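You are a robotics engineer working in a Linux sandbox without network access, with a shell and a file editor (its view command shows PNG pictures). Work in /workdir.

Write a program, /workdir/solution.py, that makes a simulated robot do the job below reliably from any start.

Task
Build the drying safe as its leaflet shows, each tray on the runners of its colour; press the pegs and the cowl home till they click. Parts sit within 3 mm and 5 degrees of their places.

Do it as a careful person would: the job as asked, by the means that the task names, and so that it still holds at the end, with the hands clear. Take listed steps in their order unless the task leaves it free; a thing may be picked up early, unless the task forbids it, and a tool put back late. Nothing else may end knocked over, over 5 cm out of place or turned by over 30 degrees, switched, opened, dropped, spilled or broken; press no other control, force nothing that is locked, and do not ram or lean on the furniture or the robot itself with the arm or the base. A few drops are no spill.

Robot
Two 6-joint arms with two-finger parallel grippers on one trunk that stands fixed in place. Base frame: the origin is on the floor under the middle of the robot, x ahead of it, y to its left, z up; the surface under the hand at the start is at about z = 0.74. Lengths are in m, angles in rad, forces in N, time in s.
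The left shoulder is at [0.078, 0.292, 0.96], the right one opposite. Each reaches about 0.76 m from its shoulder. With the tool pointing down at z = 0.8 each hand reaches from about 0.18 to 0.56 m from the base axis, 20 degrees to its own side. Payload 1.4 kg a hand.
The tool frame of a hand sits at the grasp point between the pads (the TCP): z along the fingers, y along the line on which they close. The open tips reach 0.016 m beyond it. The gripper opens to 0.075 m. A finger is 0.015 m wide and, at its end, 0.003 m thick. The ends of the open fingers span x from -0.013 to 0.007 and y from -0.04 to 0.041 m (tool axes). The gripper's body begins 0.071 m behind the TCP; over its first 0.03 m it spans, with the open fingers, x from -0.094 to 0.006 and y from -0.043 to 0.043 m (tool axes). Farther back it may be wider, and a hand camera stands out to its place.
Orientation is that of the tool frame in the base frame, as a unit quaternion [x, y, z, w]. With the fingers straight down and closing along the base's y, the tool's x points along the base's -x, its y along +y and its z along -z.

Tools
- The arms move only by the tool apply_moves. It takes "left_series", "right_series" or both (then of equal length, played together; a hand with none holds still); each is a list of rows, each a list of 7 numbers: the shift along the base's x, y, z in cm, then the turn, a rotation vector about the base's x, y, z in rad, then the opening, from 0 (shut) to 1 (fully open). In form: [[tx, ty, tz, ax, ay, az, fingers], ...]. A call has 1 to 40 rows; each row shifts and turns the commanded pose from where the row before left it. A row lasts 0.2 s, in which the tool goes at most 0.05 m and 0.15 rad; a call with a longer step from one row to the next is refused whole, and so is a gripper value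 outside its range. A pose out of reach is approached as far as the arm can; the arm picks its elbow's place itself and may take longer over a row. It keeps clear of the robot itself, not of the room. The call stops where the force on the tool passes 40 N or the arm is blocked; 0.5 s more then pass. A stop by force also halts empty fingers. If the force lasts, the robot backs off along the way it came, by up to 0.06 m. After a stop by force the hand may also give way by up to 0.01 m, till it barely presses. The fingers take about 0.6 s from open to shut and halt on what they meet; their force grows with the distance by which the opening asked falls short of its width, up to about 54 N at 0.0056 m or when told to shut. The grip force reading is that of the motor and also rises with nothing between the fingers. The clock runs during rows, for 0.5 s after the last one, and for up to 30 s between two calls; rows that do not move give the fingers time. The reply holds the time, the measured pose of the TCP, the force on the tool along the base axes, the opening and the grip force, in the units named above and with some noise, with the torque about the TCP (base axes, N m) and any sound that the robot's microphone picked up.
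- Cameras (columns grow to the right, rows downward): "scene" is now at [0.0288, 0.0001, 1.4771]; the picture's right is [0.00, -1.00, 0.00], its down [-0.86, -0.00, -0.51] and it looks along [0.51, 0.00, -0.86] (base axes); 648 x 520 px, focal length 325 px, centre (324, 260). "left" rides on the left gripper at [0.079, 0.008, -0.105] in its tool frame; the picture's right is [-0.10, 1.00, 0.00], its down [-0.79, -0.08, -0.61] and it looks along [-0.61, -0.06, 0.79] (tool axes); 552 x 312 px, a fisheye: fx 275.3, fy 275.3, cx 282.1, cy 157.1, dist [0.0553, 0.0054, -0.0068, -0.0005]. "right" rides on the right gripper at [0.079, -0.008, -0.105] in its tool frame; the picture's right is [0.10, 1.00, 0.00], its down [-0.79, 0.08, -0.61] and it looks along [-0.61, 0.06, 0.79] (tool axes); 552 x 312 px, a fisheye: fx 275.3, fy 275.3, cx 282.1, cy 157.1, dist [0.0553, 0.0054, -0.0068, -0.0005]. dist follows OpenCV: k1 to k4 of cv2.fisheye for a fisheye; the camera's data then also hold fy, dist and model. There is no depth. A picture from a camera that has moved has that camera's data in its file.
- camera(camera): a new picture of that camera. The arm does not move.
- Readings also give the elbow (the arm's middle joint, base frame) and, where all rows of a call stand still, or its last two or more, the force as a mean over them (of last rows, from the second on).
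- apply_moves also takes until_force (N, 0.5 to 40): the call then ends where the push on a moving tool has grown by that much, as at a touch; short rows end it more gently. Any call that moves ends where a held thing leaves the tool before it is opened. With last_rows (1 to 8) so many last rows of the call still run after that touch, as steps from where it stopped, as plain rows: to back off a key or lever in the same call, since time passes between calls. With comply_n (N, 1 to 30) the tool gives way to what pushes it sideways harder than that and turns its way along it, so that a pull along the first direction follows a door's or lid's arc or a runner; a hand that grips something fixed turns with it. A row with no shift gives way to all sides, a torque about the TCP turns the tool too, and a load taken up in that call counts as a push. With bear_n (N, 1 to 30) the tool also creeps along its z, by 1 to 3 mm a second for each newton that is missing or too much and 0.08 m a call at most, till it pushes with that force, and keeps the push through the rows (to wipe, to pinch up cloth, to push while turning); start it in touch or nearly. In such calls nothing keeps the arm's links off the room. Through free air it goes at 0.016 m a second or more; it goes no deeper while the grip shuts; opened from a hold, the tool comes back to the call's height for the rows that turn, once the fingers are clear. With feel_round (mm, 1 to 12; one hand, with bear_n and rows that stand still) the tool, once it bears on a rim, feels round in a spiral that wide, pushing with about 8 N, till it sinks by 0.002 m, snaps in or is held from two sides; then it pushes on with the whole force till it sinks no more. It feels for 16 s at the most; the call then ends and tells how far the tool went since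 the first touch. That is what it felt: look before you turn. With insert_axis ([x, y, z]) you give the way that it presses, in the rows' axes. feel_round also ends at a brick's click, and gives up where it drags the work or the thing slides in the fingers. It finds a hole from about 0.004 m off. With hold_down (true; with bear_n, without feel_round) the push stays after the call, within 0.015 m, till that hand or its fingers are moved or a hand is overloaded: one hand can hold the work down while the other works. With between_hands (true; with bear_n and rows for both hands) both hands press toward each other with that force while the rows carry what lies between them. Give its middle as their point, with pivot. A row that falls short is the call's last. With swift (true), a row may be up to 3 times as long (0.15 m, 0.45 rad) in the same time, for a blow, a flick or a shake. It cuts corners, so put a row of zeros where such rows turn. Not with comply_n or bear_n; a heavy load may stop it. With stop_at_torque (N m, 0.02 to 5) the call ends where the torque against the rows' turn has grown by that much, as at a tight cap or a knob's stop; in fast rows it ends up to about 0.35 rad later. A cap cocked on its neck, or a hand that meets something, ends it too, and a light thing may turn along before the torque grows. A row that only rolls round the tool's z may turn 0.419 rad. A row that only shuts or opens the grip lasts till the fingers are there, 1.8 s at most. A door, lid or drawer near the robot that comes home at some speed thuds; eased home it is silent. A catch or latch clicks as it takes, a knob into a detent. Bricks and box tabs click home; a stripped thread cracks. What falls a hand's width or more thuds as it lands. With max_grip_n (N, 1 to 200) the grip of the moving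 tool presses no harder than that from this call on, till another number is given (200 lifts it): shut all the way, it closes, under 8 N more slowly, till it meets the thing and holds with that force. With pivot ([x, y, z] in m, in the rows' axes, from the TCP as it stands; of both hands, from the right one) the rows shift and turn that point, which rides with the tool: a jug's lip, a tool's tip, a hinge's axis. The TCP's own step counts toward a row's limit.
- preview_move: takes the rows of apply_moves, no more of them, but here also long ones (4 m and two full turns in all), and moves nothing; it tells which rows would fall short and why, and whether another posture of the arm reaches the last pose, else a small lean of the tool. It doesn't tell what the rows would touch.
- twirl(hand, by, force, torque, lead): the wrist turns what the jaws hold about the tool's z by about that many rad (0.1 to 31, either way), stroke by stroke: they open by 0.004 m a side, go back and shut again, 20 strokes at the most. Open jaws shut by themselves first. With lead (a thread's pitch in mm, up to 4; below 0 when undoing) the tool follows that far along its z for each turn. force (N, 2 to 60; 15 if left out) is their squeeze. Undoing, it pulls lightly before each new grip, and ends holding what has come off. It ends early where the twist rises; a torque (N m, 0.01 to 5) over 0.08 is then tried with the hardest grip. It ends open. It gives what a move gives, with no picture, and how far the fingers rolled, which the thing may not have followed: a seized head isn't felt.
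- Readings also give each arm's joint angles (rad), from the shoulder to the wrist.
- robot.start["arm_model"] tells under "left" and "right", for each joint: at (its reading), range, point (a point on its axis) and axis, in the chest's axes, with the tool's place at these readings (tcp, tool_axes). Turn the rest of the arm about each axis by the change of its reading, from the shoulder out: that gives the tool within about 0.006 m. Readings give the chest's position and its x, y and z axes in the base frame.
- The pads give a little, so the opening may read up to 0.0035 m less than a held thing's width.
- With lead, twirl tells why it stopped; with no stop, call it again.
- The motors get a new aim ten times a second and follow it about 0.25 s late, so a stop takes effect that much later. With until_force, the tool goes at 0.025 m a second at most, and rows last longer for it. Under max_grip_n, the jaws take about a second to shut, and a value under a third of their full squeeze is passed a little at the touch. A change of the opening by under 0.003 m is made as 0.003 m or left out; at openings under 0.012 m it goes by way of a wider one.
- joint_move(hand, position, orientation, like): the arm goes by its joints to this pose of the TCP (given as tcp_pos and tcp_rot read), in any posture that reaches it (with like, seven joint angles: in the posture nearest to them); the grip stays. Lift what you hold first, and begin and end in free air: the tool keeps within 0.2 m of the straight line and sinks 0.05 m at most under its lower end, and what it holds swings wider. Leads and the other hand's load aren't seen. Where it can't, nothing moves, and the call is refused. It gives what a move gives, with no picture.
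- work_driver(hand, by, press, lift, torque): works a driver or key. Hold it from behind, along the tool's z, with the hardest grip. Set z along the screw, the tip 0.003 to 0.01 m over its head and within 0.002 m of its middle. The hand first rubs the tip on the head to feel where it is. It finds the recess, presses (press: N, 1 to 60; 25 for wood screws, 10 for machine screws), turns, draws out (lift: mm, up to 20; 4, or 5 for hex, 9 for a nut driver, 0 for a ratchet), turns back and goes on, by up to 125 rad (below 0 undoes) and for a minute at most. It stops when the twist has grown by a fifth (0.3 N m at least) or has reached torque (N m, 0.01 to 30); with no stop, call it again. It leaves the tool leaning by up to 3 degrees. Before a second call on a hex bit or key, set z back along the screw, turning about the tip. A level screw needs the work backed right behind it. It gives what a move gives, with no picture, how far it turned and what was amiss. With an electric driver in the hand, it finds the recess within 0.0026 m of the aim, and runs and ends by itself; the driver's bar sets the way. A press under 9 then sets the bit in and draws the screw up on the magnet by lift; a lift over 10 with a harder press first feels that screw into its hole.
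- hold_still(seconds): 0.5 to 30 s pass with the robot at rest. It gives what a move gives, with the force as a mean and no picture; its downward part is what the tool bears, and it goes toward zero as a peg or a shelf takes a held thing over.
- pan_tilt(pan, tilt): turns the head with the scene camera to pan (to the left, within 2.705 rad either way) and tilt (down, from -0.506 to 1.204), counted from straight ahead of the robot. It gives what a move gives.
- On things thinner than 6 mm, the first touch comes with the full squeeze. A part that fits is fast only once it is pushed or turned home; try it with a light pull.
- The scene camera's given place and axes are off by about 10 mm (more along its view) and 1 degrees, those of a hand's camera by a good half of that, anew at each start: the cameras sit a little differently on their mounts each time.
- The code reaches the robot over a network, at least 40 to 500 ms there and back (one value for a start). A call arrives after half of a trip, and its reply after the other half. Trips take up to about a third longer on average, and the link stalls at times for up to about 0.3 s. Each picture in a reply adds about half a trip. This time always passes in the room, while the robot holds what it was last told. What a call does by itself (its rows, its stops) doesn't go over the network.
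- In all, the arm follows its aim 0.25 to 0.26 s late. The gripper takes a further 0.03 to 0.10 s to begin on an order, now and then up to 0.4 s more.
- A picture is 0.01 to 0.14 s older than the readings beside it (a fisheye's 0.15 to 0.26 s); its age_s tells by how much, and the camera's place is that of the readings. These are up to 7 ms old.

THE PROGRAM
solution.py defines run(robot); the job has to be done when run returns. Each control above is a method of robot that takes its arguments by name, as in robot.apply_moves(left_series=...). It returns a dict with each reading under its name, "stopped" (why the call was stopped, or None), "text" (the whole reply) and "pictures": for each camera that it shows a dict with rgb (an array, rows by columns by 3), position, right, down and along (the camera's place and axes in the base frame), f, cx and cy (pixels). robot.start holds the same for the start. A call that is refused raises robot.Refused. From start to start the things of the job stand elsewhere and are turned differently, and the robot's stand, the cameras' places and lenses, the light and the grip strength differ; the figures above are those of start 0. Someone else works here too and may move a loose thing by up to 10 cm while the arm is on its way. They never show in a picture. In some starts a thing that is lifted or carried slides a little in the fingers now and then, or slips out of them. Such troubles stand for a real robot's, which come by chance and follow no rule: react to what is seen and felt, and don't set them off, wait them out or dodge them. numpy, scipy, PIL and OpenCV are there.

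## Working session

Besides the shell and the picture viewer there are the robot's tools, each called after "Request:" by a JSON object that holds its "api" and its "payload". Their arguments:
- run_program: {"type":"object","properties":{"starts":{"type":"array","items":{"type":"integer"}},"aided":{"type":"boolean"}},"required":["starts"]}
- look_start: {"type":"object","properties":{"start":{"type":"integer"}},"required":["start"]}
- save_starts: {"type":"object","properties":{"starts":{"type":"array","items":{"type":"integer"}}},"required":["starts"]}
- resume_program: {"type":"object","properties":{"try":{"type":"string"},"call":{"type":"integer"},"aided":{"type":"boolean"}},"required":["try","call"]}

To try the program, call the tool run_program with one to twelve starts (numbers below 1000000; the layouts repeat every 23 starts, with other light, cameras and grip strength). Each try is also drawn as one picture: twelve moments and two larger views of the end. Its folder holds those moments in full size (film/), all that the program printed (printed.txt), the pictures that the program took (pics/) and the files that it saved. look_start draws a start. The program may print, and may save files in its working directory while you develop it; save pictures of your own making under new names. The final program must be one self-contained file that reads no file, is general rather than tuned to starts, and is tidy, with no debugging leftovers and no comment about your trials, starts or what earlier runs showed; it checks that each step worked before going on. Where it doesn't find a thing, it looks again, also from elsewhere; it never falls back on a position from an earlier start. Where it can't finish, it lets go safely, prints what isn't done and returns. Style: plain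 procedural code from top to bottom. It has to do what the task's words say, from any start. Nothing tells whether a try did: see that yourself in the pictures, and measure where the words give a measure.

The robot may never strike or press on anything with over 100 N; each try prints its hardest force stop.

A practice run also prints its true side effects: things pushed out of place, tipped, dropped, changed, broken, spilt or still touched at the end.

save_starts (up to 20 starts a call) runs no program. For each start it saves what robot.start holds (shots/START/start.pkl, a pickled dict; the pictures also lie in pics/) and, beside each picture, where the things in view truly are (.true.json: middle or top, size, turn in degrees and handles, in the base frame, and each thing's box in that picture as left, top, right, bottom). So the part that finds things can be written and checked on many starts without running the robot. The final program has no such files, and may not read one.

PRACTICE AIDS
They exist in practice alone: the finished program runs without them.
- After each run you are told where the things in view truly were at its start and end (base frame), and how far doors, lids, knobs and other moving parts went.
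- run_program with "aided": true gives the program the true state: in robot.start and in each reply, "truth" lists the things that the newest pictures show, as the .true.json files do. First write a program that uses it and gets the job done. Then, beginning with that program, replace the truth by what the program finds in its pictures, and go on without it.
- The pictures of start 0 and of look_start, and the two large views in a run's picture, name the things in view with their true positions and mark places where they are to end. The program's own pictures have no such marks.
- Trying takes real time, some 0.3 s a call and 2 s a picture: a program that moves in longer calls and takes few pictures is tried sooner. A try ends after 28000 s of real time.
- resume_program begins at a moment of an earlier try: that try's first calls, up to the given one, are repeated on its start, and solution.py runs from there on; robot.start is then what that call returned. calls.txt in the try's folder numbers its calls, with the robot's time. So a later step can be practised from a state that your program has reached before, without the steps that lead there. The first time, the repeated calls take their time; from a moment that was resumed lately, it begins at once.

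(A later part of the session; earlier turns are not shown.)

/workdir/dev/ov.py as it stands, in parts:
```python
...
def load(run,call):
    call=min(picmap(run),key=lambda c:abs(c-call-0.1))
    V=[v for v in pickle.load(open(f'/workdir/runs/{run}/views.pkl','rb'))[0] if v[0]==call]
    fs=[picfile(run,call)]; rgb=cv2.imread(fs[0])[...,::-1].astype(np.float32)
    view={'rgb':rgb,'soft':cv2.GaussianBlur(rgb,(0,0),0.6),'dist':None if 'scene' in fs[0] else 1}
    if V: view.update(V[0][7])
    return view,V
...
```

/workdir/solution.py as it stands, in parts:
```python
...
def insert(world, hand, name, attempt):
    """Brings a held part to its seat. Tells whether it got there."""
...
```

```bash
cd /workdir; cat > dev/grasps.py <<'E'
import sys,glob,json,re,os,numpy as np
for run in sys.argv[1:]:
  for d in sorted(glob.glob(f'/workdir/runs/{run}_start*')):
    out=[]
    for hand in('left','right'):
        fs=sorted(glob.glob(f'{d}/pics/*_{hand}.json'),key=lambda f:int(os.path.basename(f).split('_')[0]))
        P=np.array([json.load(open(f))['position'] for f in fs])*1000; n=[int(os.path.basename(f).split('_')[0]) for f in fs]
        D=np.diff(P,axis=0)
        for i in range(1,len(D)-1):
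            if -30<D[i-1,2]<-14 and -30<D[i,2]<-14 and 26<D[i+1,2]<48 and np.hypot(*D[i+1,:2])<12: out.append((n[i+2],hand[0],int(P[i+1,0]),int(P[i+1,1])))
    out.sort()
    print(os.path.basename(d),len(out),' '.join(f'{h}{k}({x},{y})' for k,h,x,y in out))
E
python dev/grasps.py 039 040
```

```text
039_start73 11 l49(368,137) l104(226,335) l149(224,130) r189(423,-203) r236(411,-275) r271(433,-242) r307(403,-310) r349(251,-333) l380(338,335) l415(364,306) l448(534,253)
039_start74 11 l52(407,156) l99(249,287) l139(204,46) r185(402,-197) r237(410,-272) r284(410,-234) r335(411,-307) r377(235,-281) l408(353,305) l451(356,339) l487(520,235)
039_start75 12 l55(482,140) l96(243,367) l143(220,129) l160(220,128) r199(410,-305) r251(429,-376) r290(428,-338) r331(436,-412) r396(250,-275) l426(368,280) l460(370,314) l494(488,290)
039_start76 11 l52(419,173) l102(230,351) l161(242,106) r203(447,-216) r255(419,-284) r306(441,-253) r380(406,-319) r420(245,-291) l454(373,275) l494(380,312) l531(509,287)
039_start77 11 l51(367,107) l97(205,259) l137(203,53) r177(420,-294) r222(425,-367) r271(427,-332) r321(424,-404) r376(249,-305) l409(329,310) l443(353,338) l492(534,217)
039_start78 11 l48(447,140) l91(244,298) l136(259,54) r177(410,-283) r230(418,-356) r280(429,-320) r330(420,-390) r364(243,-300) l401(375,308) l451(385,273) l487(521,289)
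039_start79 11 l53(400,185) l100(203,201) l145(203,34) r187(406,-257) r238(414,-330) r273(420,-292) r319(415,-366) r365(236,-281) l395(344,282) l440(365,315) l475(511,238)
039_start80 12 l50(396,121) l68(388,126) l115(218,331) l154(210,82) r193(409,-289) r239(428,-359) r289(423,-322) r328(436,-396) r368(227,-269) l401(364,313) l436(365,279) l475(446,309)
039_start81 11 l53(359,166) l97(253,287) l139(220,83) r179(437,-270) r232(439,-341) r278(455,-305) r350(437,-379) r394(273,-346) l435(370,312) l477(381,278) l535(575,191)
039_start82 11 l71(417,146) l112(239,292) l159(317,143) r200(462,-162) r247(428,-226) r283(452,-197) r333(409,-256) r372(238,-281) l409(337,314) l444(355,284) l480(563,210)
039_start83 11 l50(433,133) l92(232,284) l141(237,95) r178(393,-195) r216(397,-268) r264(409,-230) r299(397,-303) r342(241,-290) l373(370,275) l405(369,309) l437(466,284)
039_start84 11 l55(428,168) l100(244,292) l141(244,131) r185(403,-280) r223(418,-351) r262(427,-313) r298(424,-388) r339(243,-348) l376(358,303) l419(381,272) l457(501,224)
040_start85 11 l51(382,137) l103(201,310) l148(200,67) r189(444,-255) r225(445,-327) r275(459,-291) r324(442,-364) r378(280,-310) l412(326,309) l446(329,273) l481(431,294)
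040_start86 11 l47(391,190) l88(235,336) l130(228,66) r172(394,-246) r214(399,-323) r253(400,-284) r305(399,-360) r342(239,-252) l376(353,335) l420(367,306) l454(509,216)
040_start87 11 l51(386,151) l100(228,372) l140(205,116) r182(420,-347) r236(464,-405) r272(446,-374) r336(485,-435) r376(232,-291) l423(335,268) l456(350,299) l493(438,298)
040_start88 11 l50(451,133) l96(222,313) l135(224,133) r180(443,-186) r216(429,-257) r257(447,-222) r292(421,-292) r329(246,-324) l371(326,308) l404(345,277) l444(457,253)
040_start89 11 l50(410,169) l92(233,301) l136(223,76) r178(450,-209) r221(425,-277) r265(443,-244) r318(409,-312) r359(235,-265) l396(368,283) l439(365,319) l481(467,277)
040_start90 11 l50(379,96) l92(242,282) l140(217,98) r184(416,-302) r233(438,-371) r269(442,-333) r325(442,-405) r363(237,-287) l400(377,287) l434(384,323) l473(492,238)
040_start91 11 l52(376,144) l105(231,334) l144(211,69) r186(415,-253) r239(410,-326) r280(417,-290) r320(406,-364) r359(244,-295) l392(337,297) l425(344,330) l462(440,302)
040_start92 11 l47(443,149) l93(234,373) l133(260,105) r173(412,-274) r240(436,-342) r288(434,-305) r339(447,-376) r389(237,-343) l428(342,306) l472(359,337) l504(520,253)
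040_start93 11 l50(509,174) l95(229,382) l139(240,131) r185(405,-251) r228(409,-325) r264(418,-287) r319(410,-361) r369(238,-289) l402(338,337) l434(346,302) l477(535,290)
040_start94 12 l51(386,154) l95(205,315) l115(229,-56) l164(214,14) r210(404,-259) r254(427,-328) r299(424,-290) r352(435,-362) r400(256,-294) l432(330,312) l476(357,341) l516(557,206)
040_start95 11 l49(436,210) l94(215,336) l144(226,5) r186(426,-203) r267(419,-274) r303(432,-240) r355(414,-311) r397(248,-269) l432(332,294) l466(331,326) l517(561,287)
040_start96 11 l49(368,135) l92(224,333) l132(223,128) r174(423,-206) r228(411,-276) r268(434,-242) r306(403,-311) r353(251,-335) l387(338,336) l428(363,307) l473(527,261)
```

```bash
cd /workdir; cat > dev/grasps.py <<'E'
import sys,glob,json,re,os,numpy as np
for run in sys.argv[1:]:
  for d in sorted(glob.glob(f'/workdir/runs/{run}_start*')):
    out=[]
    for hand in('left','right'):
        fs=sorted(glob.glob(f'{d}/pics/*_{hand}.json'),key=lambda f:int(os.path.basename(f).split('_')[0]))
        P=np.array([json.load(open(f))['position'] for f in fs])*1000; n=[int(os.path.basename(f).split('_')[0]) for f in fs]
        D=np.diff(P,axis=0)
        for i in range(1,len(D)-1):
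            if -30<D[i-1,2]<-14 and -30<D[i,2]<-14 and np.hypot(*D[i,:2])<8 and P[i+1,2]<1000:
                ok=26<D[i+1,2]<48 and np.hypot(*D[i+1,:2])<12
                out.append((n[i+1],hand[0],ok))
    out.sort()
    print(os.path.basename(d),sum(o[2] for o in out),' '.join(f'{h}{k}'+('' if ok else '?') for k,h,ok in out))
E
python dev/grasps.py 039 040
```

```text
039_start73 11 l41? l43 l99 l145 r181? r183 r232 r267 r303 r341? r343 l374? l376 l408? l410 l443
039_start74 11 l46 l90? l92 l133 r178 r232 r279 r330 r371 l401? l403 l444? l447 l482
039_start75 12 l47 l91 l138 l153? l155 r192? r194 r246 r285 r325 r377? r391 l420? l422 l453? l455 l490
039_start76 11 l46 l96 l139? l142? l156 r194? r199 r249 r302 r376 r416 l447? l450 l488? l490 l524
039_start77 11 l46 l92 l130? l133 r170? r172 r217 r267 r317 r372 l403? l405 l435? l438 l487
039_start78 11 l43 l83? l86 l126? l131 r168? r171 r226 r276 r326 r360 l395? l397 l442? l446 l483
039_start79 11 l48 l94 l136? l140 r177? r180 r233 r269 r315 r360 l389? l391 l433? l435 l468
039_start80 12 l45 l63 l110 l150 r186? r189 r235 r284 r324 r361? r363 l394? l397 l430? l432 l469
039_start81 11 l42? l46 l92 l133 r173? r175 r228 r273 r346 r389 l428? l430 l470? l473 l523? l528
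039_start82 11 l47? l61? l63 l107 l153? l155 r196 r243 r279 r329 r368 l404 l438? l440 l472? l475
039_start83 11 l41? l45 l87 l137 r172? r174 r211 r260 r277? r295 r335? r337 l367? l369 l399? l401 l433
039_start84 11 l42? l48 l95 l137 r174? r181 r218 r257 r294 r334 l370? l372 l412? l414 l453
040_start85 11 l44 l96? l99 l139? l143 r182? r184 r220 r271 r320 r374 l406? l408 l440? l442 l477
040_start86 11 l40? l42 l82 l123? l126 r164? r167 r210 r248 r301 r336? r338 l368? l371 l413? l416 l450
040_start87 11 l46 l94 l135 r175? r177 r231 r266 r330 r371 l417? l419 l448? l451 l488
040_start88 11 l45 l89? l91 l130 r173? r175 r212 r253 r288 r324 l365? l367 l398? l400 l440
040_start89 11 l41? l45 l87 l132 r170? r173 r216 r259 r314 r352? r354 l389? l391 l431? l435 l476
040_start90 11 l44 l87 l134 r178 r226 r264 r320 r359 l393? l396 l428? l430 l469
040_start91 11 l43? l45 l99 l139 r177? r180 r235 r276 r316 r355 l386? l388 l418? l421 l457
040_start92 11 l42 l88 l128 r166? r168 r236 r283 r335 r382? r384 l421? l423 l465? l468 l499
040_start93 11 l43 l89 l129? l132 r174? r181 r224 r260 r315 r363? r365 l395? l397 l428? l430 l473
040_start94 12 l43 l89 l110 l155? l157 r202? r205 r250 r295 r348 r396 l426? l428 l470? l472 l509
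040_start95 11 l40? l44 l87 l135? l140 r178? r181 r261 r299 r349 r391? r393 l423? l426 l460? l462 l512
040_start96 11 l40? l44 l87 l128 r168? r170 r222 r264 r302 r348 l379? l383 l422? l424 l468
```

```bash
cd /workdir; python - <<'E'
import glob,os,cv2,json,numpy as np
d='runs/040_start94/pics'
fs=[f for f in sorted(glob.glob(d+'/*_left.png')) if 93<=int(os.path.basename(f)[:3])<=116]
print([os.path.basename(f) for f in fs])
ims=[cv2.putText(cv2.resize(cv2.imread(f),(368,208)),os.path.basename(f)[:3],(5,20),0,.6,(0,255,255),2) for f in fs][:9]
while len(ims)%3: ims.append(ims[0]*0)
cv2.imwrite('out/a.png',np.vstack([np.hstack(ims[i:i+3]) for i in range(0,len(ims),3)]))
E
python - <<'E'
import glob,os,cv2,json,numpy as np,sys
sys.path.insert(0,'/workdir')
import solution as S
tiles=[]
for d in sorted(glob.glob('/workdir/runs/040_start*')):
    # the last left-hand picture aimed at the safe before the roof is taken
    roof={85:374,86:338,87:371,88:324,89:354,90:359,91:355,92:384,93:365,94:396,95:393,96:348}[int(d[-2:])]
    fs=[f for f in sorted(glob.glob(d+'/pics/*_left.json')) if int(os.path.basename(f)[:3])<roof]
    f=fs[-1]; j=json.load(open(f)); im=cv2.imread(f[:-4]+'png')
    R=np.array([j['right'],j['down'],j['along']]); p=R@(np.array([.527,-.05,.815])-j['position'])
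    t=np.arctan2(np.hypot(p[0],p[1]),p[2]); u=j['cx']+j['f']*t*p[0]/np.hypot(*p[:2]); v=j['cy']+j['f']*t*p[1]/np.hypot(*p[:2])
    c=cv2.getRectSubPix(im,(300,260),(float(u),float(v)))
    tiles.append(cv2.putText(c,d[-2:]+':'+os.path.basename(f)[:3],(4,18),0,.6,(0,255,255),2))
cv2.imwrite('/workdir/out/b.png',np.vstack([np.hstack(tiles[i:i+4]) for i in range(0,12,4)]))
E
```

```text
['095_left.png', '106_left.png', '108_left.png', '110_left.png', '115_left.png']
```

View /workdir/out/a.png

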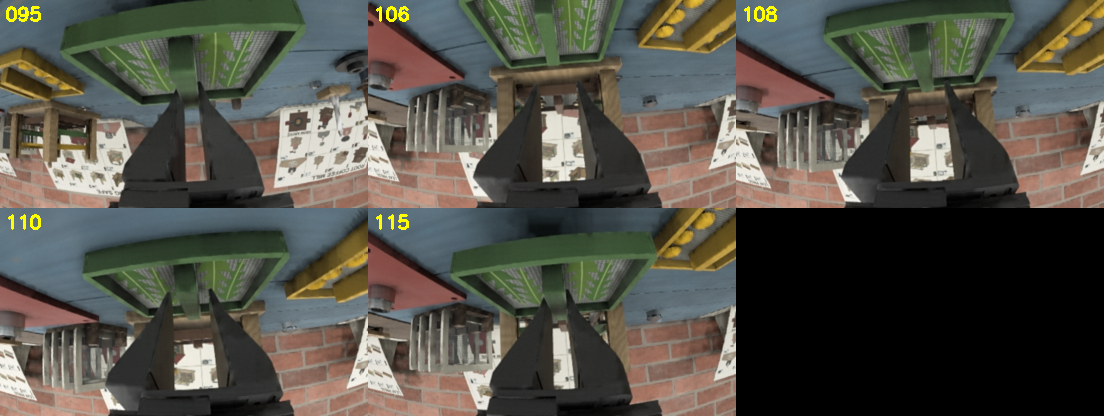

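View /workdir/out/b.png

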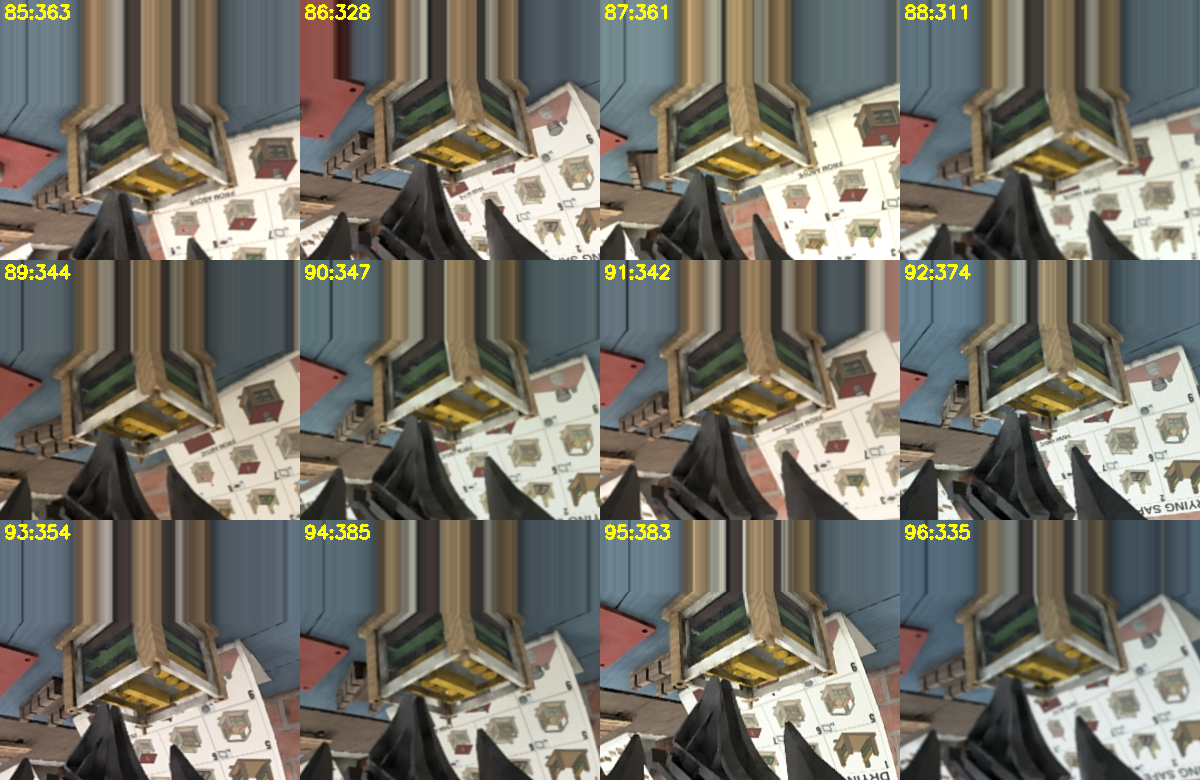

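```bash
cd /workdir; cmp solution.py runs/040_start96/solution.py && echo "solution.py is the file that was tried"
```

```text
solution.py is the file that was tried
```

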